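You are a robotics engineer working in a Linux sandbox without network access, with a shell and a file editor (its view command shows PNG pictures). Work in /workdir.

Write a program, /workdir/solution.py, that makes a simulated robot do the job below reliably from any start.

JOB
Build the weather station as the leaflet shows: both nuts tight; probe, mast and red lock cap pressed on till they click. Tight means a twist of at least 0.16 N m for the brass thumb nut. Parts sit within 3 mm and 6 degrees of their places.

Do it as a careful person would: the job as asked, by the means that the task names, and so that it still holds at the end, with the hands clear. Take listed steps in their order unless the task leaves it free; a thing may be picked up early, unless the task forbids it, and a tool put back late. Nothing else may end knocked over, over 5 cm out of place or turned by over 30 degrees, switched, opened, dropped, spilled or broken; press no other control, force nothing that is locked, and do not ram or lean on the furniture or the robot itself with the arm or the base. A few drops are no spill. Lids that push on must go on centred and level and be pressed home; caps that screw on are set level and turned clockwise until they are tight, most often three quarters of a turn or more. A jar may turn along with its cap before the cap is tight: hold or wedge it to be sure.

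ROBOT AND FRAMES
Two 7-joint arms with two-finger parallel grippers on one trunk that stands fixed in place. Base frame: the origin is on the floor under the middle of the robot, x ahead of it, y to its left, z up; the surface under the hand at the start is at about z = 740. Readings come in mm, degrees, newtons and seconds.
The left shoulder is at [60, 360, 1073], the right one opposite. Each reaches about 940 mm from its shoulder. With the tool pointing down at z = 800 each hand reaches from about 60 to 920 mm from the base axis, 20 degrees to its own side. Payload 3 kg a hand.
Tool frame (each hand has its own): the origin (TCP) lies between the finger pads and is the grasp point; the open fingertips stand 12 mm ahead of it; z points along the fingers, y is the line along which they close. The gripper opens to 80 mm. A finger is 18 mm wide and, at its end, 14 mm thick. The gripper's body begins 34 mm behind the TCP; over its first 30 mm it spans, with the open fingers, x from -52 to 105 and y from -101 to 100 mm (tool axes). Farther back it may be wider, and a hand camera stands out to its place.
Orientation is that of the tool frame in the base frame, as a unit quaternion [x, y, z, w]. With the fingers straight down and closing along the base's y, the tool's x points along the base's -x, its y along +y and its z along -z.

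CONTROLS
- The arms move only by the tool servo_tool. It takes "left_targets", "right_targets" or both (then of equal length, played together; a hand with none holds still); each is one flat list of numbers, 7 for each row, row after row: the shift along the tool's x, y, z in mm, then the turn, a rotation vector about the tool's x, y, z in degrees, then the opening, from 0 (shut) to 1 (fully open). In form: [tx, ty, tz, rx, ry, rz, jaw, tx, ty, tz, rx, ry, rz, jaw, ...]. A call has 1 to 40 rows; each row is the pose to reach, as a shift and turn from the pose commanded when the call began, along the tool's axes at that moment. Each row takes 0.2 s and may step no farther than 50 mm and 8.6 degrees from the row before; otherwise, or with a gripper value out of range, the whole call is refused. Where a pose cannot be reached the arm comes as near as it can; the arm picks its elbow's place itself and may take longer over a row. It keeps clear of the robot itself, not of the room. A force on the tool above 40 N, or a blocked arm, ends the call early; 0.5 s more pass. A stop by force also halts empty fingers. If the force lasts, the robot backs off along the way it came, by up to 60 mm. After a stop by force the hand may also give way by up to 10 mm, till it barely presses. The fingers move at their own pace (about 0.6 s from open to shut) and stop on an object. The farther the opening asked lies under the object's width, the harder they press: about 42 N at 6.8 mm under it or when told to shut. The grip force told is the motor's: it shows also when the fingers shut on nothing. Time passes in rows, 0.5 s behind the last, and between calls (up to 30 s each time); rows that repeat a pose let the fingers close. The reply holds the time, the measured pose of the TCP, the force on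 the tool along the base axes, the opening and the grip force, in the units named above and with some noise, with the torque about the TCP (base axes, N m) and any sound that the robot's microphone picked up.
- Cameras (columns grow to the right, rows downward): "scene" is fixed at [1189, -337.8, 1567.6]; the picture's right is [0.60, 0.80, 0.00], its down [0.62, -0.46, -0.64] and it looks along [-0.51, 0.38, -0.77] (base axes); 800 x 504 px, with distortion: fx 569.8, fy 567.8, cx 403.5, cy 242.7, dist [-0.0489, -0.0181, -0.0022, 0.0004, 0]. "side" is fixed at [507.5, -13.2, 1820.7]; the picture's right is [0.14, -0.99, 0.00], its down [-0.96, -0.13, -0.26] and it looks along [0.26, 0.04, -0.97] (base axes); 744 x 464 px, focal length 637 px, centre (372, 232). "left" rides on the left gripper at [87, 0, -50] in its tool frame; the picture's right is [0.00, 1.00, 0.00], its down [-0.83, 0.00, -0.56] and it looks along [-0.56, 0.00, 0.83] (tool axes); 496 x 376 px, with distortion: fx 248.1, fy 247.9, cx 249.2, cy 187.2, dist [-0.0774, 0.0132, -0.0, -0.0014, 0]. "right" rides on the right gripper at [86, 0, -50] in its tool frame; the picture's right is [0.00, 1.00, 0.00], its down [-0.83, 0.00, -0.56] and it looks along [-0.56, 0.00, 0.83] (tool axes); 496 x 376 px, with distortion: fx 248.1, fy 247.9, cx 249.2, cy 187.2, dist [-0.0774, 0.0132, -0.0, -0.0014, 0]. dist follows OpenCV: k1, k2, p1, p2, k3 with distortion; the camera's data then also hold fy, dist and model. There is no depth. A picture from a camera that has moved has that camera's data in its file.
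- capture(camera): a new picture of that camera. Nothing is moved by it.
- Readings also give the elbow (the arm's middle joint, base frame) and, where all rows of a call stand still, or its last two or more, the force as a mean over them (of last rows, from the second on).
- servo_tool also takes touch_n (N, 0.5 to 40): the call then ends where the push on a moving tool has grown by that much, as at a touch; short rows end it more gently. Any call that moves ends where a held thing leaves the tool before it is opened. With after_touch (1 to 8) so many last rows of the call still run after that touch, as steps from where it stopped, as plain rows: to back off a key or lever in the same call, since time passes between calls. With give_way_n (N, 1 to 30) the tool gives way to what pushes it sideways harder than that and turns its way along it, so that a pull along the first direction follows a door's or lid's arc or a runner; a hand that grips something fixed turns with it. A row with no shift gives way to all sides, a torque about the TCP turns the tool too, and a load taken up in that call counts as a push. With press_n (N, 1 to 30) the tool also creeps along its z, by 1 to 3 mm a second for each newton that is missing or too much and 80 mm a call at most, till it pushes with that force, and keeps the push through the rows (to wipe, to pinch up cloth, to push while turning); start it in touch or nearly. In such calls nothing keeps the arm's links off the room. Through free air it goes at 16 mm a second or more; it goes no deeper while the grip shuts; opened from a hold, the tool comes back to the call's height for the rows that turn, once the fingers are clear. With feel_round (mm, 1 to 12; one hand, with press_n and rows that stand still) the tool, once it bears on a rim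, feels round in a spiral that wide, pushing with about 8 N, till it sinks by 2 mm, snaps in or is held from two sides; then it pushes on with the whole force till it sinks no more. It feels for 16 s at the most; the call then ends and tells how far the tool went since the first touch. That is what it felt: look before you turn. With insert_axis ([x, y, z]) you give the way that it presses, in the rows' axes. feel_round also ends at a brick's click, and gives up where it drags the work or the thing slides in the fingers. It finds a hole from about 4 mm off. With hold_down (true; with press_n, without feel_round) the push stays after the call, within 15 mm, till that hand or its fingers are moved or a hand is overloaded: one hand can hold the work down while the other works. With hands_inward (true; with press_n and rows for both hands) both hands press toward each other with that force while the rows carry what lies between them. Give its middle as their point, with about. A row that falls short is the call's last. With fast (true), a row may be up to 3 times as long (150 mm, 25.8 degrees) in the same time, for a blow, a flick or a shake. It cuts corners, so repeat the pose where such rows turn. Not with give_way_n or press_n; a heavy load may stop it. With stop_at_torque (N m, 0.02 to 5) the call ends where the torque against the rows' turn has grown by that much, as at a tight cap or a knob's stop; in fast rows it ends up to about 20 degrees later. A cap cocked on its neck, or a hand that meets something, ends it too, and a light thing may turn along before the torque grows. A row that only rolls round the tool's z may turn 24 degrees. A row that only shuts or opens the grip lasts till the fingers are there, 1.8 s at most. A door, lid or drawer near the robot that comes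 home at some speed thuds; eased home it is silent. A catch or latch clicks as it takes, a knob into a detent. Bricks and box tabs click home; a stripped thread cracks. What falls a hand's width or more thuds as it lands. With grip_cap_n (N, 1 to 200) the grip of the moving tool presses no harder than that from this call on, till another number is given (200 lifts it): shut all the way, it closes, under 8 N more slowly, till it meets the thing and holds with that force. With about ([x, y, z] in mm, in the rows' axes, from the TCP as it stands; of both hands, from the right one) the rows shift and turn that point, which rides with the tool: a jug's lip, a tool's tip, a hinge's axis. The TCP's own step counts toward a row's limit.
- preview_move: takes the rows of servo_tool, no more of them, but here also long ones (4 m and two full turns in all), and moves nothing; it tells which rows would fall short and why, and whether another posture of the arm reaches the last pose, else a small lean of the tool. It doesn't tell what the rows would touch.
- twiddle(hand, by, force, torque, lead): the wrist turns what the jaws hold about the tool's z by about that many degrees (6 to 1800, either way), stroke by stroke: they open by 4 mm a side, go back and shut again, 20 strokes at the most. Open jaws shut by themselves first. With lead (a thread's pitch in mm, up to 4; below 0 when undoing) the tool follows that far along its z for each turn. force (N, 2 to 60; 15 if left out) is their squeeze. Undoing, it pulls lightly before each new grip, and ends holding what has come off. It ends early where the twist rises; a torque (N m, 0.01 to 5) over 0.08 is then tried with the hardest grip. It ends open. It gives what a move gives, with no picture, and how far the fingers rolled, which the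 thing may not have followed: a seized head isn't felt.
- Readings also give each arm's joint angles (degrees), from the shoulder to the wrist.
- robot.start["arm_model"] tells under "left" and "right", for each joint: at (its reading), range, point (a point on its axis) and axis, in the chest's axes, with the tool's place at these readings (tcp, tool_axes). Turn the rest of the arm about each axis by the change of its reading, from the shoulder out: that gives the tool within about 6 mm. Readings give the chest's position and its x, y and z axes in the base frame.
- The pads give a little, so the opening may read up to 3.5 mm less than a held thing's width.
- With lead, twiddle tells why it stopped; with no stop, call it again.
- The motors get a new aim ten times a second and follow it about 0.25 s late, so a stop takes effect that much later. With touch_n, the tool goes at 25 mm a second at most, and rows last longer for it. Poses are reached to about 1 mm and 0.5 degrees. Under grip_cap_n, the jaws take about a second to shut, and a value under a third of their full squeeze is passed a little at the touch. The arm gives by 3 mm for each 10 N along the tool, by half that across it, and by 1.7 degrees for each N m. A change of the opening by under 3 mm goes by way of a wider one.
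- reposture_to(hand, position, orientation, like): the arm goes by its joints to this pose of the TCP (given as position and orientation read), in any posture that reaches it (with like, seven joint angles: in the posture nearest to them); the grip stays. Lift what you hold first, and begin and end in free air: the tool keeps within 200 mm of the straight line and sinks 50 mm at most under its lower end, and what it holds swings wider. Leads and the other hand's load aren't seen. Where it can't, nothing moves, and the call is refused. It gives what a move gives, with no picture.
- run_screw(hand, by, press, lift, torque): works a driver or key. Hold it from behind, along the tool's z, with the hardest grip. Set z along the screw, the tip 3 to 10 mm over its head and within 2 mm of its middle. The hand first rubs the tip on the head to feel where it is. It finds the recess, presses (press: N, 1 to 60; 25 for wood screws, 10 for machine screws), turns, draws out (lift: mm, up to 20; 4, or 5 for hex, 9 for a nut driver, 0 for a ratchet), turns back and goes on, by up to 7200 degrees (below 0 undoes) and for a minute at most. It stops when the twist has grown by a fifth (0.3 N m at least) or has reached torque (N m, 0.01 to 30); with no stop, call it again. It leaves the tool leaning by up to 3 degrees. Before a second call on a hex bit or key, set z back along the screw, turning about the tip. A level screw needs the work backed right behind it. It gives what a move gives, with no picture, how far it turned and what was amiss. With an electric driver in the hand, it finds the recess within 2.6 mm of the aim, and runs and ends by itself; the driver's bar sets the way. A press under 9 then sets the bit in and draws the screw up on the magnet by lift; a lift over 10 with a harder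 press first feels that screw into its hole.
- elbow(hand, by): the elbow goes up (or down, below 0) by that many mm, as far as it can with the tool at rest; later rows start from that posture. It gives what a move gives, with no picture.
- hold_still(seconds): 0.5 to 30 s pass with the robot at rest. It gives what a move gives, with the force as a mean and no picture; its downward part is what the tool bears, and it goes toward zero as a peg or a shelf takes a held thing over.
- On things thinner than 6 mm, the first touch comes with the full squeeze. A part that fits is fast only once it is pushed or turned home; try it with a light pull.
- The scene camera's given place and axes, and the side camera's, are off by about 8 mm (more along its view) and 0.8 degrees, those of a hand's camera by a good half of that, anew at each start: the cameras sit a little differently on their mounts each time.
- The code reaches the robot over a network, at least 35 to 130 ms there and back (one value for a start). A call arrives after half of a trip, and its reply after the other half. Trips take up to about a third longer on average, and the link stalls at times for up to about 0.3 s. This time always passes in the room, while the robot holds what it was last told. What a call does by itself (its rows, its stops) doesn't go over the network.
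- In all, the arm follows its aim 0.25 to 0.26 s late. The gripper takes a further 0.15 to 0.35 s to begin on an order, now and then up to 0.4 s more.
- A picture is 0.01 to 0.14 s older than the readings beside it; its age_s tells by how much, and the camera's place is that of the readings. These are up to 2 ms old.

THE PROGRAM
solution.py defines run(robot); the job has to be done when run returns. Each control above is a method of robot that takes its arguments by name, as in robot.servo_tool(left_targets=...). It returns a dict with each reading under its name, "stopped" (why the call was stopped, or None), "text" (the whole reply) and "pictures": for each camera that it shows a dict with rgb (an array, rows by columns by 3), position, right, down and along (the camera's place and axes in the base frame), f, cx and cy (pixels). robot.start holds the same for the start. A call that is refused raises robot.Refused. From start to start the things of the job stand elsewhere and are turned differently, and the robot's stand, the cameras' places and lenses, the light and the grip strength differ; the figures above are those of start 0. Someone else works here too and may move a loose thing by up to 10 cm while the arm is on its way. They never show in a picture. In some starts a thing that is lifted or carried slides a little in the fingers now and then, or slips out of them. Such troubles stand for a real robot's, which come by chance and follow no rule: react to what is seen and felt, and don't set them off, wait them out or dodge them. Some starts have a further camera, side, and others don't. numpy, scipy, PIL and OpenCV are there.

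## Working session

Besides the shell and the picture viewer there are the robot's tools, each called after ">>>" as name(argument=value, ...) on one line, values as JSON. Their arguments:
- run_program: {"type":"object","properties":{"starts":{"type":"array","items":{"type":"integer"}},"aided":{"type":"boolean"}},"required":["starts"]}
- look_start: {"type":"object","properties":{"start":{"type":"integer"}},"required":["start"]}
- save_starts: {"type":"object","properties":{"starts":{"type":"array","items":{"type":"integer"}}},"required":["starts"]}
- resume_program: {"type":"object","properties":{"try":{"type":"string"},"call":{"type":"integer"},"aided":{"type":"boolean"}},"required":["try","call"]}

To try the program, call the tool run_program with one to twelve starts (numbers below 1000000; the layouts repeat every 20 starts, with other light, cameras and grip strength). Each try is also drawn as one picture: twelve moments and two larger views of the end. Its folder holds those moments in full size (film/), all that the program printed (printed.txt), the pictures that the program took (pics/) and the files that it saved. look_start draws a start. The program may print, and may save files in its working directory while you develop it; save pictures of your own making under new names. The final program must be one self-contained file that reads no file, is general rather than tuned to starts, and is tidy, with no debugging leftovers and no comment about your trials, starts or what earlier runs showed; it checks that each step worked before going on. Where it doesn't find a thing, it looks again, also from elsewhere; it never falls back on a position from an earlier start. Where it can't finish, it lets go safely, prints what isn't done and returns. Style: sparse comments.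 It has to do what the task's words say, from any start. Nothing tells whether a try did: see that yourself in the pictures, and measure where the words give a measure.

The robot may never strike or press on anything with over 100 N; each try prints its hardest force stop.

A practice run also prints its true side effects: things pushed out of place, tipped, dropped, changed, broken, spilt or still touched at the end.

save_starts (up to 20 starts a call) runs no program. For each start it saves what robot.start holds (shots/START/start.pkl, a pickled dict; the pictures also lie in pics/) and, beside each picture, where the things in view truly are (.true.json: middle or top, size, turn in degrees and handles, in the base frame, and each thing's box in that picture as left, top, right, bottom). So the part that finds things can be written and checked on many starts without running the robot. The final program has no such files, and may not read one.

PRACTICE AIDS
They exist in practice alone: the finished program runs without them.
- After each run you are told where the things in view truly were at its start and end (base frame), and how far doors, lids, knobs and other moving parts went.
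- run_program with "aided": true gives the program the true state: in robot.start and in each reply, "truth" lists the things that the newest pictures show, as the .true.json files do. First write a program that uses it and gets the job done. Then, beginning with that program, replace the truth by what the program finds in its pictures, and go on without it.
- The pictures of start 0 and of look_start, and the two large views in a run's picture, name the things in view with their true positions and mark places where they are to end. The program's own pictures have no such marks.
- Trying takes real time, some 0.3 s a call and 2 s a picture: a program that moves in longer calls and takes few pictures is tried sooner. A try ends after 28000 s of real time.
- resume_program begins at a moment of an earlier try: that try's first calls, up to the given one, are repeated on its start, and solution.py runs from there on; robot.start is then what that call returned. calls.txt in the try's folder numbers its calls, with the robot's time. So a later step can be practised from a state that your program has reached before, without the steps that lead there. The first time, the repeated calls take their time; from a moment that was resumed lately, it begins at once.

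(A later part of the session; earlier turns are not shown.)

```bash
cd /workdir; cat src/f_job.py src/z_dev.py
```

```text
# ---------------------------------------------------------------- the job

LOUVRE_PITCH = 17.0
STACK_BASE = 30.0


class Builder:
    def __init__(self, robot):
        self.left, self.right = self.arms = [Arm(robot, side) for side in ('left', 'right')]
        self.mat = 745.0
        self.back = 900.0
        self.loose = []         # parts still to be fitted
        self.holders = []
        self.built = []         # the foot, then what is on it

    def things(self, without=()):
        held = [arm.load for arm in self.arms]
        return [t for t in self.built + self.loose + self.holders if t not in without and t not in held]

    def room(self, without=(), extra=()):
        return Room(self.things(without) + list(extra), self.mat, self.back)

    def rest_pose(self, kind):
        return frame((0, 0, self.mat + HOLDER_HEIGHT.get(kind, 0)), (0, 2 * (kind == 'cup'), 0))

    def last(self, kind):
        return [part for part in self.built if part.kind == kind][-1]

    # ------------------------------------------------------------ moving

    def travel(self, arm, goal, jaw=None):
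        """Rises, crosses at the lowest height that is clear, and comes down on the goal."""
        room = self.room()
        width = max(arm.opening, jaw or 0)
        arm.tuck_elbow()
        start, step = arm.aim, 30.0 if arm.load else 45.0
        for height in np.arange(max(start[2, 3], goal[2, 3]), 1090, 12):
            a, b = (nudged(pose, (height - pose[2, 3]) * UP) for pose in (start, goal))
            if all(room.allows_passing(arm, pose, width) for pose in arm.line(a, b, 20)):
                break
        else:
            a, b = (nudged(pose, max(1040 - pose[2, 3], 0) * UP) for pose in (start, goal))
        poses = arm.line(start, a, step) + [a] + arm.line(a, b, step) + [b] + arm.line(b, goal, step) + [goal] * 3
        if not arm.follow(poses, jaw):
            raise Trouble(f'the {arm.side} hand was stopped on its way')

    def make_way_for(self, arm):
        for other in self.arms:
            if other is not arm and apart(other.aim, other.rest) > 20:
                self.travel(other, other.rest)

    def view_of(self, arm, target, yaw=0, lean=0, distance=165):
        """Takes a picture of the point, from as near the given heading, lean and distance as can be done."""
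        room = self.room()
        for more, farther in itertools.product((0, 10, 20, 30), range(0, 160, 20)):
            pose = tool_pose(target, yaw, lean + more)
            pose = pose @ frame(-arm.camera.mount[:3, 3] - (distance + farther) * arm.camera.mount[:3, 2])
            if arm.reaches(pose) and arm.stretch(pose) < 705 and room.allows(arm, pose, 80, 20, 20):
                self.make_way_for(arm)
                self.travel(arm, pose, 80)
                return arm.look()
        return None

    # ------------------------------------------------------------ finding

    def gather(self, views, known, least):
        """Adds to known whatever else of the kit the views show."""
        for kind, count in COUNT.items():
            missing = count - sum(part.kind == kind for part in known)
            if missing:
                things = known + [holder_of(part) for part in known if part.kind in HOLDERS]
                found = find(views, kind, self.rest_pose(kind), (760, 50), (150, 520), things, missing)
                known += [part for score, part in found[:missing] if score > least * SURE.get(kind, 1)]
                say('gather', kind, [(round(s, 2), p.position.round(1)) for s, p in found])  # DEV

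    def survey(self):
        sightings, all_views = [], []
        for arm, places in ((self.left, (110, 300)), (self.right, (-60, -250))):
            self.make_way_for(arm)
            views, rough = [], []
            for x, y in itertools.product((690, 640), places):
                self.travel(arm, tool_pose((x, y, 950)), 80)
                views.insert(0, arm.look())
                self.gather(views[:1], rough, 0.33)
                own = [part for part in rough if part.position[1] * arm.sign > 100]
                if len(views) > 1 and len(own) > 2:
                    break
            else:
                raise Trouble(f'the kit is not in view of the {arm.side} hand')
            self.loose = self.loose + rough
            self.back = max(part.cloud()[:, 0].max() for part in self.loose) + 50
            middle = np.r_[np.mean([part.position[:2] for part in own], 0) * [0.99, 0.85], self.mat + 12]
            for yaw, lean in ((45, 0), (-20, 22), (-85, 0)):
                views.append(self.view_of(arm, middle, yaw * arm.sign, lean, 170))
            views = [view for view in views if view]
            self.mat += calibrate(arm.camera, views, rough, 0 if sightings else 8)
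            say('calibrated', arm.side, arm.camera.fix, self.mat)  # DEV
            for part in rough:
                hunt(views, [part], 8, rough)
                fit(views, [Body([part], FLAT * 3)], rough)
                sightings.append((likeness(views, [part], rough) or 0, part))
                say('  refined', part.kind, part.position, sightings[-1][0])  # DEV
            all_views += views
        known = []
        for score, part in sorted(sightings, key=lambda item: -item[0]):
            if (score > 0.3 * SURE.get(part.kind, 1) and not overlaps(part, known)
                    and sum(other.kind == part.kind for other in known) < COUNT[part.kind]):
                known.append(part)
        self.gather(all_views[::-1], known, 0.28)
        for kind, count in COUNT.items():
            if sum(part.kind == kind for part in known) != count:
                raise Trouble(f'could not find every {kind}')
        self.built = [part for part in known if part.kind == 'foot']
        self.loose = [part for part in known if part.kind != 'foot']
        self.holders = [holder_of(part) for part in known if part.kind in HOLDERS]
        foot = self.built[0]
        if yaw_of(foot.pose) > 0:
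            foot.pose = foot.pose @ at(yaw=180)
        self.back = max(part.cloud()[:, 0].max() for part in known) + 50
        board = Part('board', foot.pose @ at(0, -35), BOARD)
        hunt(all_views, [board], 24, known, 2, (-2, -1, 0, 1, 2))
        fit(all_views, [Body([board], FLAT * 2)], known)
        say('board', (inv(foot.pose) @ board.pose)[:3, 3], yaw_of(inv(foot.pose) @ board.pose), likeness(all_views, [board], known))  # DEV
        say('survey', [(p.kind, p.position.round(1), round(yaw_of(p.pose), 1)) for p in known])  # DEV

    def track(self, view, parts, span=5, steady=False):
        """Refits parts that should stand about where they were; False, and no change, if they do not."""
        before = [part.pose for part in parts]
        things = self.things(parts) + [arm.load for arm in self.arms if arm.load]
        trials = []
        for search in (False, True):
            if search:
                hunt([view], parts, span, things, yaws=(-4, -2, 0, 2, 4) if parts[0].kind in PERIOD else (0,))
            turns = parts[0].kind in PERIOD and (search or not steady)
            fit([view], [Body(parts, FLAT * 2 if turns else SLIDE * 2)], things)
            trials.append((likeness([view], parts, things) or 0, [part.pose for part in parts]))
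            for part, pose in zip(parts, before):
                part.pose = pose
        score, poses = trials[1] if trials[1][0] > trials[0][0] + (0.1 if steady else 0.03) else trials[0]
        say('track', parts[0].kind, len(parts), [round(t[0], 2) for t in trials], poses[0][:3, 3] - before[0][:3, 3], round(wrap(yaw_of(poses[0]) - yaw_of(before[0])), 2))  # DEV
        if score < 0.28 * SURE.get(parts[0].kind, 1):
            return False
        for part, pose in zip(parts, poses):
            part.pose = pose
        return True

    def measure(self, view, part):
        """Refits a part on the station with all its freedoms; returns how well it shows."""
        things = self.things([part])
        freedoms = np.diag([1, 1, 0.5, 0.7, 0.7, 2 * (part.kind in PERIOD)])
        fit([view], [Body([part], freedoms)], things)
        return likeness([view], [part], things) or 0

    # ------------------------------------------------------------ handling

    def close_on(self, grasp, part):
        arm = grasp.arm
        arm.grip(0)
        if not -3.5 < arm.opening - grasp.width < 1.5:
            raise Trouble(f'the {part.kind} is not between the fingers')
        hold = inv(arm.pose) @ part.pose
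        planned = inv(grasp.pose)
        hold[:3, :3], hold[1, 3] = planned[:3, :3], planned[1, 3]
        arm.load, arm.hold = part, hold
        say('hold', hold[:3, 3], 'planned', planned[:3, 3])  # DEV

    def pick(self, grasp, part):
        arm = grasp.arm
        out = way_out(part.pose @ grasp.pose)
        self.make_way_for(arm)
        self.travel(arm, nudged(part.pose @ grasp.pose, 45 * out), grasp.width + OPEN_WIDE)
        if not self.track(arm.look(), [part]):
            raise Trouble(f'the {part.kind} is not where it was')
        goal = part.pose @ grasp.pose
        if not arm.approach(goal, touch_n=8) and arm.pose[2, 3] > goal[2, 3] + 2:
            raise Trouble(f'the fingers met something above the {part.kind}')
        arm.trim(goal, 1.0)
        self.close_on(grasp, part)
        if not arm.shift(30 * UP, step=10):
            raise Trouble(f'the {part.kind} did not come up')

    def check_hold(self, arm, view):
        """Measures how the load sits in the fingers, where it may have slid."""
        part = arm.load
        axes = view.tool[:3, :3].T
        spread = np.zeros((6, 6))
        spread[:3, :3], spread[3:, 3:] = axes * [[1.0], [0.4], [1.0]], axes * [[0.4], [1.5], [0.4]]
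        pads = view.tool @ frame((0, 0, PAD), (90, 0, 0))
        trials = []
        for span, yaws in ((1.5, (0,)), (7, (0,)), (7, (-12, -9, -6, -3, 3, 6, 9, 12))):
            part.pose = view.tool @ arm.hold
            hunt([view], [part], span, pitch=0.5, yaws=yaws, plane=pads)
            fit([view], [Body([part], spread)])
            trials.append(((likeness([view], [part]) or 0) - 0.03 * len(trials), part.pose))
        score, part.pose = max(trials, key=lambda trial: trial[0])
        hold = inv(view.tool) @ part.pose
        say('check_hold', [round(t[0], 2) for t in trials], hold[:3, 3] - arm.hold[:3, 3], turn_of(hold @ inv(arm.hold)))  # DEV
        if score > 0.2:
            arm.hold = hold

    def height_over(self, arm, seat):
        return (arm.pose @ arm.hold)[2, 3] - seat[2, 3]

    def insert(self, plan, base, place, entry):
        """Brings the load over its place on base and lets it down; entry is the height where they first meet."""
        arm = plan.put.arm
        kind = arm.load.kind

        def seat():
            return at(*base.position, yaw_of(base.pose)) @ place

        def tool(height):
            return nudged(seat(), height * UP) @ inv(arm.hold)

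        def height():
            say('height', round((arm.pose @ arm.hold)[2, 3] - seat()[2, 3], 1), 'off', ((arm.pose @ arm.hold)[:2, 3] - seat()[:2, 3]), arm.clicked)  # DEV
            return (arm.pose @ arm.hold)[2, 3] - seat()[2, 3] - plan.release

        self.travel(arm, tool(entry + 22))
        view = arm.look()
        self.check_hold(arm, view)
        if not self.track(view, self.built, steady=True):
            raise Trouble('the station is not where it was')
        arm.settle(tool(entry + 3))
        arm.clicked = False
        for _ in range(6):
            arm.shift((-0.5 - height()) * UP, step=5, touch_n=4)
            if height() < 1.5 and kind not in PRESS:
                break
            arm.press(PRESS.get(kind, 8), feel_round=3)
            if height() < 1.5 or arm.clicked:
                break
        else:
            raise Trouble(f'the {kind} does not go on')
        return seat()

    def release(self, grasp, pose):
        arm = grasp.arm
        part = arm.load
        arm.grip(grasp.width + OPEN_SLIGHTLY)
        arm.load = None
        part.pose = pose
        self.loose.remove(part)
        self.built.append(part)

    def relocate(self, arm, part, middle):
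        self.loose.remove(part)
        views = []
        for yaw in (0, -70, 50):
            views.append(self.view_of(arm, np.r_[middle[:2], self.mat], yaw * arm.sign, 0, 230))
            views = [view for view in views if view]
            found = find(views[::-1], part.kind, self.rest_pose(part.kind), middle[:2], 150, self.things())
            say('relocate', part.kind, middle, [(round(s, 2), p.position.round(1)) for s, p in found])  # DEV
            if found and found[0][0] > 0.3 * SURE.get(part.kind, 1):
                self.loose.append(found[0][1])
                return
        raise Trouble(f'the {part.kind} is lost')

    def mount(self, kind, base, places, entry, arms=None):
        for _ in range(3):
            part = min((p for p in self.loose if p.kind == kind), key=lambda p: norm(p.position - base.position))
            try:
                return self.mount_once(part, base, places, entry, arms)
            except Trouble as trouble:
                say('TROUBLE', trouble)  # DEV
                print('TROUBLE', trouble)  # DEV
                arm = self.busy
                if arm.load and arm.opening > GRIPS[kind][0].width - 5 and 'left the tool' not in arm.stopped:
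                    raise
                middle = arm.pose[:3, 3] if arm.load else part.position
                if not arm.load:
                    arm.grip(GRIPS[kind][0].width + OPEN_WIDE)
                arm.load = None
                arm.shift(40 * UP)
                self.relocate(arm, part, middle)
        raise Trouble(f'the {kind} could not be fitted')

    def mount_once(self, part, base, places, entry, arms):
        kind = part.kind
        origin = at(*base.position, yaw_of(base.pose))
        say('\n=== plan', kind, part.position)  # DEV
        planner = Planner(self.arms, part, [origin @ place for place in places], self.room(), self.room([part]))
        plan = planner.direct(arms or self.arms)
        if not plan:
            raise Trouble(f'no way to grip the {kind}')
        arm = self.busy = plan.take.arm
        self.pick(plan.take, part)
        place = inv(origin) @ plan.place
        seat = self.insert(plan, base, place, entry)
        self.release(plan.put, seat)
        if kind == 'nut':
            self.tighten(arm, part)
        arm.shift(50 * UP, step=20, pause=3)
        view = arm.look()
        self.track(view, self.built)
        score = self.measure(view, part)
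        say('placed', kind, round(score, 2), (inv(self.built[0].pose) @ part.pose)[:3, 3], round(tilt_of(part.pose), 1), round(yaw_of(inv(self.built[0].pose) @ part.pose), 1))  # DEV
        return min(places, key=lambda other: norm(other[:3, 3] - place[:3, 3]))

    def tighten(self, arm, nut):
        centre = nut.position + (GRIPS['nut'][0].pose[2, 3] + PAD) * UP
        first = tool_pose(centre) @ at(yaw=-120 - arm.twist(tool_pose(centre)))
        sunk = 0.0
        for stroke in range(16):
            arm.move(nudged(first, (arm.aim[2, 3] - first[2, 3]) * UP), 30) if stroke == 0 else arm.roll(-120 - arm.twist(arm.aim))
            arm.settle(nudged(first, -min(sunk, 6.5) * UP))
            arm.grip(19)
            free = arm.roll(239, stop_at_torque=0.1)
            arm.rest_a_moment()
            turned = arm.twist(arm.pose) + 120
            say('stroke', stroke, turned, free)  # DEV
            sunk += turned / 360
            if not free:
                arm.grip(0)
                for torque in (0.1, 0.1, 0.1):
                    arm.roll(20, 2, stop_at_torque=torque)
                    arm.rest_a_moment()
                    say('tight', torque, arm.twist(arm.pose) + 120)  # DEV
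                    if arm.moment[2] > 0.22:
                        break
                if arm.stopped or arm.moment[2] > 0.15:
                    break
            arm.grip(30)
        arm.grip(30)
        nut.pose = nudged(nut.pose, -6 * UP)

    def draw_foot_near(self):
        """Slides the foot towards the robot, so that a hand pointing straight down reaches both rods."""
        arm, foot = self.left, self.built[0]
        grasp = tool_pose((-SPAN, 0, ROD_TOP - 22), 90)
        far_rod = tool_pose((SPAN, 0, ROD_TOP), 90)
        distance = next((d for d in range(30, 42) if arm.stretch(at(-d) @ foot.pose @ far_rod) < 700), 42)
        self.make_way_for(arm)
        self.travel(arm, nudged(foot.pose @ grasp, 55 * UP), 30)
        self.track(arm.look(), self.built)
        arm.approach(foot.pose @ grasp, touch_n=8)
        arm.grip(0)
        arm.shift(10 * UP, step=4)
        arm.shift((-distance, 0, 0), step=8)
        arm.shift(-10 * UP, step=3, pause=2)
        arm.grip(30)
        foot.pose = nudged(foot.pose, (-distance, 0, 0))
        arm.shift(55 * UP, step=20, pause=3)
        self.track(arm.look(), self.built, 10)

    def build(self):
        self.survey()
        self.draw_foot_near()
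        foot = self.built[0]
        self.mount('probe', foot, [at(z=28)], 12)
        for i in range(5):
            height = STACK_BASE + i * LOUVRE_PITCH
            self.mount('plate', foot, [at(z=height)], ROD_TOP - height)
        height = STACK_BASE + 5 * LOUVRE_PITCH
        self.mount('roof', foot, [at(z=height)], ROD_TOP - height)
        for x in RODS:
            self.mount('nut', foot, [at(x, 0, height + 18)], 6, [self.left])
        self.mount('mast', self.last('roof'), [at(z=12)], 10)
        mast = self.last('mast')
        self.mount('bearing', mast, [at(z=41.5)], 28.5)
        self.mount('hub', mast, [inv(at(yaw=yaw_of(mast.pose))) @ at(z=48.5, yaw=yaw_of(foot.pose))], 21.5)
        hub = self.last('hub')
        sockets = [at(yaw=a) @ at(SOCKET_RADIUS, 0, 12) for a in THIRDS]
        while sockets:
            used = self.mount('cup', hub, sockets, 10)
            sockets = [s for s in sockets if s is not used]
        self.mount('cap', mast, [at(z=61)], 9)
        for arm in self.arms:
            self.travel(arm, arm.rest)


PRESS = {'probe': 20, 'mast': 20, 'cap': 20}
SURE = {'bearing': 0.6}


def run(robot):
    builder = Builder(robot)
    try:
        builder.build()
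    except Trouble as trouble:
        print('Not finished:', trouble)


# DEVBLOCK
np.set_printoptions(precision=2, suppress=True, linewidth=250)
LOG = []
def out(*a):
    if not BUILDER or not hasattr(BUILDER[0].left.robot, 'capture'): return print(*a)
    if not LOG: LOG.append(open('log.txt', 'w'))
    print(*a, file=LOG[0], flush=True)
def say(*a): out(*[(f'{x:.2f}' if isinstance(x, float) else str(x)).replace('np.float64', '').replace('array', '') for x in a])
def log(arm, tag, goal, n, options):
    r = arm.reply
    extra = [l for l in r['text'].split('\n') if not l.startswith(('left_', 'right_', 'chest', 'time_s', 'left joints', 'right joints'))]
    extra = [e.split(';')[0].replace('the force on the tool changed by as much as was asked', 'TOUCH').replace('stopped in row ', '#').replace('it sank and bears again, or is held from two sides', 'SANK').replace('the %s tool went since the first touch' % arm.side, 'went').replace(' (%s hand)' % arm.side, '') if tag != 'twiddle' else e for e in extra]
    extra = [e for e in extra if not e.startswith("stops so far")]
    extra = [e for e in extra if not e.startswith(('held still', 'the force is'))]
    o = ' '.join(f'{k[:5]}={v}' for k, v in options.items() if k != 'insert_axis')
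    f1 = lambda v: '[' + ' '.join(f'{x:.1f}' for x in v) + ']'
    out(f"  {r['time_s']:.1f} {arm.side[0]} {n} {o} {f1(arm.pose[:3, 3])} e{f1(arm.pose[:3, 3] - goal[:3, 3])} r{norm(turn_of(inv(goal) @ arm.pose)):.1f} F{f1(arm.force)} Mz{arm.moment[2]:.2f} op{arm.opening} el{arm.elbow[1]:.0f}", *extra)
KEPT = []
def keep(arm, view, drift, reply):
    KEPT.append(1)
    say('  pic', len(KEPT), arm.side, 'drift', drift)
    if BUILDER:
        import pickle
        b = BUILDER[0]
        pickle.dump(dict(truth=reply.get('truth'), side=arm.side, fix=arm.camera.fix, mount=arm.camera.mount, grey=arm.camera.grey, opening=arm.opening, mat=b.mat, given=view.given, built=[(p.kind, p.pose) for p in b.built], loose=[(p.kind, p.pose) for p in b.loose], holders=[([k for k in HOLDERS if HOLDERS[k] is p.shape][0], p.pose) for p in b.holders], load=arm.load and (arm.load.kind, arm.hold)), open(f'state{len(KEPT):03d}.pkl', 'wb'))
BUILDER = []
_init = Builder.__init__
def _init2(self, robot):
    _init(self, robot); BUILDER.append(self)
Builder.__init__ = _init2
```

View /workdir/start0/pics/000_side.png

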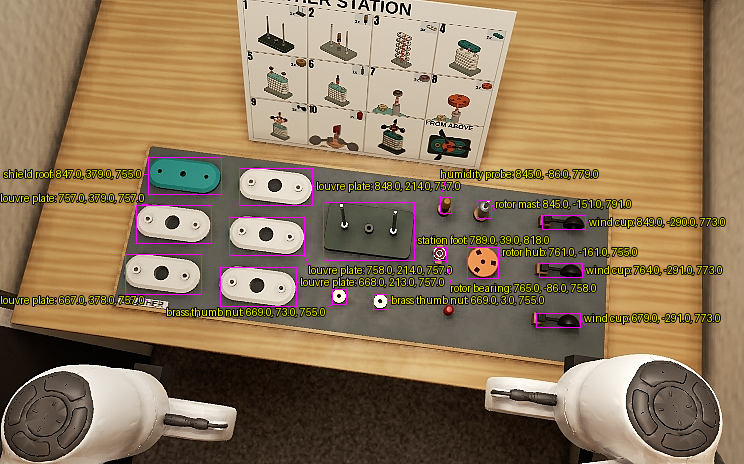

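```bash
cd /workdir; ls runs dev; cat dev/x_nut.py; cat dev/edit.py; cat dev/h.py; cat dev/t9.py; cat lg.sh
```

```text
dev:
P0.pkl
X.pkl
base0.py
cal.pkl
cal1.pkl
cal12.pkl
cal13.pkl
cal14.pkl
cal16.pkl
cal19.pkl
cal5.pkl
cal8.pkl
dimfit.py
drift.py
drops.py
edit.py
exp1.py
exp2.py
exp3.py
exp4.py
exp5.py
exp6.py
exp7.py
exp8.py
h.py
m1.py
m2.py
m3.py
meas.py
mounts.py
ov.py
t1.py
t10.py
t11.py
t12.py
t13.py
t14.py
t15.py
t2.py
t3.py
t4.py
t5.py
t6.py
t7.py
t8.py
t9.py
walls.py
x_drops.py
x_nut.py

runs:
002_start0
003_start1
004_start1
005_start0
006_start0
007_start0
008_start0
009_start0
010_start1
010_start12
010_start13
010_start14
010_start16
010_start19
010_start5
010_start8
011_start0
012_start0
013_start0
013_start19
013_start5
014_start0
014_start1
014_start19
014_start2
014_start5
015_start0
015_start10
015_start2
015_start3
015_start4
015_start6
015_start7
015_start9
016_start0
016_start3
016_start4
016_start6
016_start7
016_start9
017_start3
018_start0
018_start4
018_start6
018_start7
018_start9
019_start0
019_start6
019_start7
020_start0

def _arm(robot, side):
    arm = Arm.__new__(Arm); arm.robot = robot; arm.side = side; arm.sign = 1 if side == 'left' else -1
    arm.shoulder = np.array([60.0, 360.0 * arm.sign, 1073.0]); arm.clicked = False; arm.read(robot.start); arm.aim = arm.pose; arm.jaw = 30; arm.load = None
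    return arm
def run(robot):
    import types
    arm = _arm(robot, 'left')
    BUILDER.append(types.SimpleNamespace(left=arm))
    first = tool_pose((758.0, 81.3, 896.4)); first = first @ at(yaw=-120 - arm.twist(first))
    def mz(n=4):
        v = []
        for _ in range(n):
            arm.read(robot.hold_still(seconds=0.5)); v.append(arm.moment[2])
        return np.round(v, 2)
    say('free', mz(6))
    for stroke in range(14):
        arm.move(nudged(first, -min(stroke * 0.66, 6) * UP), 30, pause=1) if stroke == 0 else (arm.roll(-120 - arm.twist(arm.aim)), arm.approach(nudged(first, -min(stroke * 0.66, 6) * UP)))
        arm.grip(19)
        try:
            free = arm.roll(239, stop_at_torque=0.1, give_way_n=1 + stroke % 2)
        except robot.Refused as e:
            say('refused', e); free = arm.roll(239, 8.6, stop_at_torque=0.1, give_way_n=1 + stroke % 2)
        say('stroke', stroke, arm.twist(arm.pose) + 120, free)
        if not free and stroke > 6: break
        arm.grip(30)
    arm.grip(0)
    say('start', mz())
    for i in range(30):
        arm.roll(3, 1.6)
        m = mz(3)
        say('curve', round(arm.twist(arm.pose) + 120, 1), m)
        if abs(np.mean(m)) > 0.45: break
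    say('later', mz(8))
    arm.grip(30)
def edit(f):
    global s,F
    F='/workdir/src/'+f+'.py'; s=open(F).read()
def save(): open(F,'w').write(s)
def cut(a,b,new):
    global s
    i=s.index(a); j=s.index(b,i) if b else len(s); s=s[:i]+new+s[j:]; save()
def sub(a,b):
    global s
    assert a in s,a; s=s.replace(a,b,1); save()
def add(t):
    global s
    s+=t; save()
import os; os.environ["OMP_NUM_THREADS"]=os.environ["OPENBLAS_NUM_THREADS"]="1"
import sys,json,glob,pickle,os,time
import numpy as np,cv2
np.set_printoptions(precision=2,suppress=True,linewidth=200)
for _f in sorted(glob.glob('/workdir/src/*.py')): exec(compile(open(_f).read(),_f,'exec'))
def loadpic(f):
    d=json.load(open(f[:-4]+'.json')); d['rgb']=cv2.imread(f)[...,::-1].copy(); return d
def start(i): return pickle.load(open(f'/workdir/shots/{i%20}/start.pkl','rb'))
def truth(i):
    out=[]
    for f in sorted(glob.glob(f'/workdir/shots/{i%20}/pics/*.true.json')):
        for t in json.load(open(f))['things']:
            if not any(t['name']==o['name'] and t['centre']==o['centre'] for o in out): out.append(t)
    return out
KIND={'station foot':('foot',69.5),'louvre plate':('plate',8),'shield roof':('roof',6),'rotor bearing':('bearing',3),'rotor hub':('hub',6),'wind cup':('cup',6),'humidity probe':('probe',16),'brass thumb nut':('nut',6),'rotor mast':('mast',30),'lock cap':('cap',12)}
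def true_parts(i):
    out=[]
    for t in truth(i):
        if t['name'] not in KIND: continue
        k,h=KIND[t['name']]; T=at(*t['centre'],t['yaw'])@at(0,0,-h)
        if k=='foot': T[2,3]=749
        if k=='cup': T=T@at(-29,-3,0)@frame(turn=(0,2,0))
        out.append(Part(k,T))
    return out
def cams(i):
    s=start(i); out={}
    for h in ('left','right'):
        T=frame(s[h+'_position']); T[:3,:3]=Rotation.from_quat(s[h+'_orientation']).as_matrix()
        out[h]=Camera(inv(T)@camera_pose(s['pictures'][h]))
    return out
def views(run,cam,opening=80):
    out={}
    for f in sorted(glob.glob(f'/workdir/runs/{run}/pics/*.png')):
        n=os.path.basename(f)[:-4]; h=n.split('_')[1]
        if h in cam:
            p=loadpic(f); v=View(p,cam[h],camera_pose(p)@inv(cam[h].mount),opening); v.raw=p['rgb']; v.hand=h; v.name=n; out[n]=v
    return out
def draw(v,parts,things=(),sc=4,pad=12,full=False,gamma=0.6,extra=None):
    P=[v.outline(p,things)[0] for p in parts]+([extra] if extra is not None else [])
    uv=v.project(np.vstack(P))
    if full or len(uv)==0: lo,hi=np.zeros(2,int),v.size
    else: lo=np.maximum(uv.min(0)-pad,0).astype(int); hi=np.minimum(uv.max(0)+pad,v.size).astype(int)
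    im=cv2.resize(v.raw[lo[1]:hi[1],lo[0]:hi[0],::-1],None,fx=sc,fy=sc,interpolation=cv2.INTER_CUBIC)
    im=(255*(im/255.)**gamma).astype(np.uint8)
    for p in (uv-lo+.5)*sc-.5: cv2.circle(im,tuple(np.round(p*16).astype(int).tolist()),int(10+2*sc),(0,255,0),-1,cv2.LINE_AA,4)
    return im
def sheet(ims,out='/tmp/a.png',W=1600):
    x=y=h=0; pos=[]
    for i in ims:
        if x+i.shape[1]>W: x=0;y+=h+2;h=0
        pos.append((x,y)); x+=i.shape[1]+2; h=max(h,i.shape[0])
    o=np.zeros((y+h,max(p[0]+i.shape[1] for p,i in zip(pos,ims)),3),np.uint8)
    for (x,y),i in zip(pos,ims): o[y:y+i.shape[0],x:x+i.shape[1]]=i
    cv2.imwrite(out,o)
def cal0():
    X=pickle.load(open('/workdir/dev/X.pkl','rb')); c=cams(0)
    for h in c: c[h].correct(np.array([X[h+str(i)] for i in range(6)]+[0.5,0.5,0]))
    return c
KIT=[('foot',0,0)]+[('plate',-175,y) for y in (-120,-30,60)]+[('plate',-340,y) for y in (-120,-30)]+[('roof',-340,60),('nut',-35,-120),('nut',35,-120),('probe',125,55),('mast',190,55),('bearing',125,-25),('hub',200,-30),('cap',150,-120)]+[('cup',300,y) for y in (-115,-30,55)]
def kit_parts(i):
    T=[p for p in true_parts(i) if p.kind!='cup']; F=[p for p in T if p.kind=='foot'][0].pose
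    A=np.array([min(([x,y,0] for k,x,y in KIT if k==p.kind),key=lambda q:norm(moved(F,np.array(q,float))[:2]-p.position[:2])) for p in T],float); B=np.array([p.position for p in T])
    x=least_squares(lambda x:(moved(at(x[0],x[1],0,x[2]),A)-B)[:,:2].ravel(),[*F[:2,3],yaw_of(F)]).x
    return [Part(k,at(x[0],x[1],749,x[2])@at(a,b,HOLDER_HEIGHT.get(k,0))@frame(turn=(0,2*(k=='cup'),0))) for k,a,b in KIT]
def state(run,n):
    s=pickle.load(open(f'/workdir/runs/{run}/state{n:03d}.pkl','rb'))
    fs=[f for f in sorted(glob.glob(f'/workdir/runs/{run}/pics/*.png'),key=lambda f:int(os.path.basename(f).split('_')[0])) if int(os.path.basename(f).split('_')[0])>0 and 'scene' not in f and 'side' not in f]
    p=loadpic(fs[n-1]); c=Camera(s['mount']); c.correct(s['fix']); c.grey=s['grey']
    v=View(p,c,s['given']@inv(s['mount']),s['opening']); v.raw=p['rgb']; v.file=fs[n-1]
    s['built']=[Part(*x) for x in s['built']]; s['loose']=[Part(*x) for x in s['loose']]; s['holders']=[Part('holder',T,HOLDERS[k]) for k,T in s['holders']]
    s['held']=[Part(s['load'][0],v.tool@s['load'][1])] if s['load'] else []
    return v,s
from h import *
class R: pass
i=int(sys.argv[1]); r=R(); r.start=start(i); b=Builder(r); P=kit_parts(i); b.mat=749
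b.built=[P[0]]; b.loose=P[1:]; b.holders=[holder_of(p) for p in P if p.kind in HOLDERS]; b.back=max(p.cloud()[:,0].max() for p in P)+50
foot=P[0]; arm=b.left; far_rod=tool_pose((SPAN,0,ROD_TOP),90)
d=next((d for d in range(30,42) if arm.stretch(at(-d)@foot.pose@far_rod)<700),42); foot.pose=at(-d)@foot.pose; print(d,foot.position)
def mount(kind,base,places,entry,arms=None):
    t=time.time()
    part=min((p for p in b.loose if p.kind==kind),key=lambda p:norm(p.position-base.position))
    o=at(*base.position,yaw_of(base.pose))
    plan=Planner(b.arms,part,[o@p for p in places],b.room(),b.room([part])).direct(arms or b.arms)
    A=plan.take.arm; g=plan.take.pose; seat=plan.place
    hd=lambda T:round(np.degrees(np.arctan2(-T[0,1],T[1,1])))
    say('    ',kind,part.position,'head',hd(part.pose@g),hd(seat@g),'twist',round(A.twist(part.pose@g)),round(A.twist(seat@g)),'stretch',round(A.stretch(part.pose@g)),round(A.stretch(seat@g)),round(time.time()-t,1))
    part.pose=seat; b.loose.remove(part); b.built.append(part); return min(places,key=lambda q:norm((o@q-seat)[:3,3]))
b.mount=mount; b.survey=b.draw_foot_near=lambda:0; b.travel=lambda *a:0
b.build()
#!/bin/bash
# lg.sh run [from-pattern-count] : log from the Nth plan on
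awk -v n=${2:-1} -v m=${3:-999} '/=== plan/{c++} c>=n && c<=m' runs/$1/log.txt | grep -v "^  pic\|^$\|^hold" | sed "s,stops so far: [0-9]*. the hardest at [0-9]* N,," | cut -c1-${4:-200}
```

```bash
cd /workdir; cut -c1-220 runs/020_start0/log.txt | grep -v "^  [0-9.]* l 3  " | head -75
```

```text
free [ 0.01  0.   -0.01  0.   -0.02  0.03]
  362.6 l 14  [757.1 80.3 897.9] e[-0.9 -1.0 1.5] r0.4 F[-0.3 -1.7 0.2] Mz-0.01 op28.9 el221
  366.0 l 5 stop_=0.1 give_=1 [757.8 82.8 897.5] e[-0.2 1.5 1.1] r0.5 F[2.1 2.3 -0.5] Mz0.03 op22.1 el258
  367.9 l 5 stop_=0.1 give_=1 [759.2 82.1 897.1] e[1.2 0.8 0.7] r0.5 F[2.5 -2.8 0.4] Mz-0.01 op22.1 el293
  368.8 l 1 stop_=0.1 give_=1 [759.3 81.6 897.1] e[1.3 0.3 0.7] r0.5 F[-1.5 -2.3 0.8] Mz0.00 op22.1 el303
stroke 0 239.28 True
  372.0 l 5  [760.4 82.2 897.7] e[2.4 0.9 1.3] r0.8 F[-0.2 0.4 -0.3] Mz0.00 op30.1 el267
  373.6 l 5  [760.0 82.3 897.9] e[2.0 1.0 1.5] r0.6 F[0.5 -0.2 0.2] Mz-0.01 op30.1 el235
  374.5 l 1  [760.1 82.7 897.6] e[2.1 1.4 1.2] r0.4 F[-0.1 -0.3 -0.1] Mz-0.01 op30.1 el230
  375.5 l 2  [758.4 82.0 896.0] e[1.9 1.7 1.1] r0.5 F[-0.2 -0.6 0.1] Mz0.00 op30.1 el228
  379.1 l 5 stop_=0.1 give_=2 [758.5 81.4 895.5] e[2.0 1.1 0.6] r0.3 F[0.3 -1.5 0.2] Mz0.02 op21.9 el266
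  381.0 l 5 stop_=0.1 give_=2 [757.5 81.7 895.6] e[1.0 1.4 0.7] r0.2 F[-1.2 -0.4 -0.2] Mz0.00 op21.9 el300
  381.9 l 1 stop_=0.1 give_=2 [757.7 81.9 895.6] e[1.2 1.6 0.7] r0.3 F[-3.2 1.1 0.3] Mz-0.01 op21.9 el305
stroke 1 238.82 True
  385.2 l 5  [758.5 81.6 896.0] e[2.0 1.3 1.1] r0.7 F[0.4 0.9 -0.1] Mz-0.01 op30.1 el269
  386.9 l 5  [758.1 82.2 896.0] e[1.6 1.9 1.1] r0.7 F[-0.2 1.0 -0.1] Mz-0.02 op30.1 el228
  387.9 l 2  [758.8 81.1 895.1] e[1.9 1.1 0.8] r0.5 F[-0.1 -0.2 0.3] Mz-0.02 op30.1 el231
  391.2 l 5 stop_=0.1 give_=1 [757.9 82.2 894.6] e[1.0 2.2 0.3] r0.3 F[0.8 0.0 -0.2] Mz-0.01 op21.9 el268
  393.1 l 5 stop_=0.1 give_=1 [758.3 82.0 894.5] e[1.4 2.0 0.2] r0.7 F[-0.3 -0.2 -0.7] Mz-0.01 op21.9 el302
  394.0 l 1 stop_=0.1 give_=1 [758.4 81.8 894.5] e[1.5 1.8 0.2] r0.6 F[-0.8 0.6 0.4] Mz0.01 op21.9 el309
stroke 2 238.88 True
  397.0 l 5  [758.6 82.3 895.9] e[1.7 2.3 1.6] r0.7 F[1.1 0.1 0.6] Mz0.00 op30.1 el270
  398.6 l 5  [758.2 81.8 895.7] e[1.3 1.8 1.4] r0.9 F[0.4 -0.7 0.0] Mz0.00 op30.1 el231
  399.6 l 2  [758.2 81.5 894.7] e[1.1 1.5 1.3] r0.8 F[-0.4 0.0 0.3] Mz0.01 op30.1 el230
  403.2 l 5 stop_=0.1 give_=2 [758.2 81.7 894.5] e[1.1 1.7 1.1] r0.4 F[0.2 0.7 -0.1] Mz-0.03 op22.4 el269
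  405.1 l 5 stop_=0.1 give_=2 [758.3 81.7 894.2] e[1.2 1.7 0.8] r0.5 F[0.0 -0.1 0.6] Mz-0.01 op22.4 el303
  405.9 l 1 stop_=0.1 give_=2 [758.3 81.7 894.2] e[1.2 1.7 0.8] r0.5 F[0.8 0.0 -0.3] Mz0.04 op22.4 el309
stroke 3 239.17 True
  409.1 l 5  [758.5 81.9 894.3] e[1.4 1.9 0.9] r0.5 F[0.5 0.6 0.2] Mz-0.02 op30.3 el274
  410.7 l 5  [757.8 82.6 894.7] e[0.7 2.6 1.3] r0.6 F[-0.2 0.4 0.3] Mz0.05 op30.3 el232
  411.7 l 2  [757.8 82.4 894.3] e[0.3 2.9 1.4] r0.4 F[-0.2 0.2 0.3] Mz0.01 op30.3 el234
  415.3 l 5 stop_=0.1 give_=1 [758.2 81.7 893.4] e[0.7 2.2 0.5] r0.5 F[0.7 0.2 0.0] Mz-0.01 op22.3 el272
  417.2 l 5 stop_=0.1 give_=1 [757.8 81.6 893.3] e[0.3 2.1 0.4] r0.6 F[0.3 0.0 -0.2] Mz-0.05 op22.3 el305
  418.1 l 1 stop_=0.1 give_=1 [757.8 81.7 893.3] e[0.3 2.2 0.4] r0.6 F[0.8 0.1 -0.4] Mz-0.01 op22.3 el312
stroke 4 239.03 True
  421.5 l 5  [758.2 81.2 894.9] e[0.7 1.7 2.0] r0.6 F[0.0 0.4 1.0] Mz0.04 op30.1 el270
  423.1 l 5  [758.4 82.3 894.0] e[0.9 2.8 1.1] r0.6 F[0.4 -0.1 -0.3] Mz0.00 op30.1 el233
  424.1 l 2  [758.3 82.0 892.8] e[0.9 2.7 0.5] r0.6 F[-0.2 0.4 -0.2] Mz0.01 op30.1 el233
  427.7 l 5 stop_=0.1 give_=2 [758.3 81.5 892.6] e[0.9 2.2 0.3] r0.5 F[-0.2 -0.2 0.4] Mz0.00 op22.1 el271
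  429.6 l 5 stop_=0.1 give_=2 [757.9 81.7 892.4] e[0.5 2.4 0.1] r0.5 F[-1.9 0.1 -0.1] Mz0.02 op22.1 el306
  430.4 l 1 stop_=0.1 give_=2 [757.8 81.8 892.3] e[0.4 2.5 -0.0] r0.5 F[-0.3 -1.2 0.0] Mz0.03 op22.1 el311
stroke 5 238.93 True
  433.8 l 5  [757.8 81.5 893.0] e[0.4 2.2 0.7] r0.9 F[-0.3 0.1 -0.2] Mz-0.02 op29.8 el273
  435.6 l 5  [758.3 82.2 893.1] e[0.9 2.9 0.8] r0.8 F[-0.8 -0.1 0.1] Mz0.00 op29.8 el236
  436.6 l 2  [758.6 82.4 892.2] e[1.2 3.1 0.3] r0.8 F[0.1 0.0 -0.4] Mz0.03 op29.8 el236
  440.1 l 5 stop_=0.1 give_=1 [758.6 81.4 891.7] e[1.2 2.1 -0.2] r0.5 F[-1.4 -1.9 0.1] Mz-0.01 op22.4 el270
  442.0 l 5 stop_=0.1 give_=1 [757.9 81.9 891.9] e[0.5 2.6 0.0] r0.6 F[-3.0 0.7 -1.1] Mz0.01 op22.4 el305
  443.1 l 1 stop_=0.1 give_=1 [758.1 82.3 891.8] e[0.7 3.0 -0.1] r0.6 F[1.0 0.2 -0.6] Mz-0.04 op22.4 el313
stroke 6 239.08 True
  446.3 l 5  [758.0 80.9 892.5] e[0.6 1.6 0.6] r0.8 F[-0.5 0.6 0.7] Mz0.01 op30.2 el273
  447.9 l 5  [758.4 82.1 891.6] e[1.0 2.8 -0.3] r0.7 F[0.6 0.1 -0.4] Mz-0.05 op30.2 el235
  448.9 l 2  [757.8 81.6 892.3] e[0.5 2.3 0.3] r0.7 F[-0.1 -0.2 0.1] Mz0.01 op30.2 el235
  452.4 l 5 stop_=0.1 give_=2 [758.1 83.1 891.9] e[0.8 3.8 -0.1] r0.6 F[-1.8 3.4 0.6] Mz0.00 op21.9 el272
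  454.4 l 5 stop_=0.1 give_=2 [758.6 82.8 891.7] e[1.3 3.5 -0.3] r0.7 F[-0.7 0.1 -0.8] Mz0.06 op21.9 el306
  455.2 l 1 stop_=0.1 give_=2 [758.7 82.6 891.8] e[1.4 3.3 -0.2] r0.5 F[1.6 0.2 0.1] Mz0.02 op21.9 el314
stroke 7 239.10 True
  458.5 l 5  [759.1 83.1 893.2] e[1.8 3.8 1.2] r0.8 F[1.0 -0.6 0.4] Mz0.01 op29.9 el274
  460.1 l 5  [758.2 83.1 891.7] e[0.9 3.8 -0.3] r0.8 F[0.2 -0.6 -0.6] Mz-0.02 op29.9 el237
  461.1 l 2  [758.3 82.8 892.2] e[1.0 4.1 0.9] r0.6 F[0.2 0.3 -0.1] Mz0.01 op29.9 el237
  464.6 l 5 stop_=0.1 give_=1 [758.1 81.8 891.9] e[0.8 3.1 0.6] r0.6 F[-2.4 -1.6 0.8] Mz-0.03 op22.1 el274
  466.5 l 5 stop_=0.1 give_=1 [757.1 82.4 891.8] e[-0.2 3.7 0.5] r0.7 F[-1.4 -0.8 0.2] Mz-0.01 op22.0 el306
  467.6 l 1 stop_=0.1 give_=1 [757.1 82.7 891.7] e[-0.2 4.0 0.4] r2.3 F[0.6 -0.4 0.0] Mz-0.08 op22.0 el313 #1: the torque grew by the amount asked
stroke 8 236.81 False
start [-0.01  0.01 -0.03  0.01]
curve 239.70 [0.   0.03 0.05]
curve 242.60 [0.1  0.05 0.  ]
curve 245.60 [0.12 0.05 0.03]
curve 248.80 [0.1  0.06 0.02]
curve 251.50 [ 0.08  0.03 -0.04]
curve 254.60 [0.18 0.15 0.06]
curve 257.60 [0.2  0.18 0.07]
curve 260.20 [0.18 0.12 0.18]
curve 263.30 [0.24 0.27 0.22]
curve 266.00 [0.38 0.23 0.3 ]
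curve 269.10 [0.32 0.32 0.22]
```

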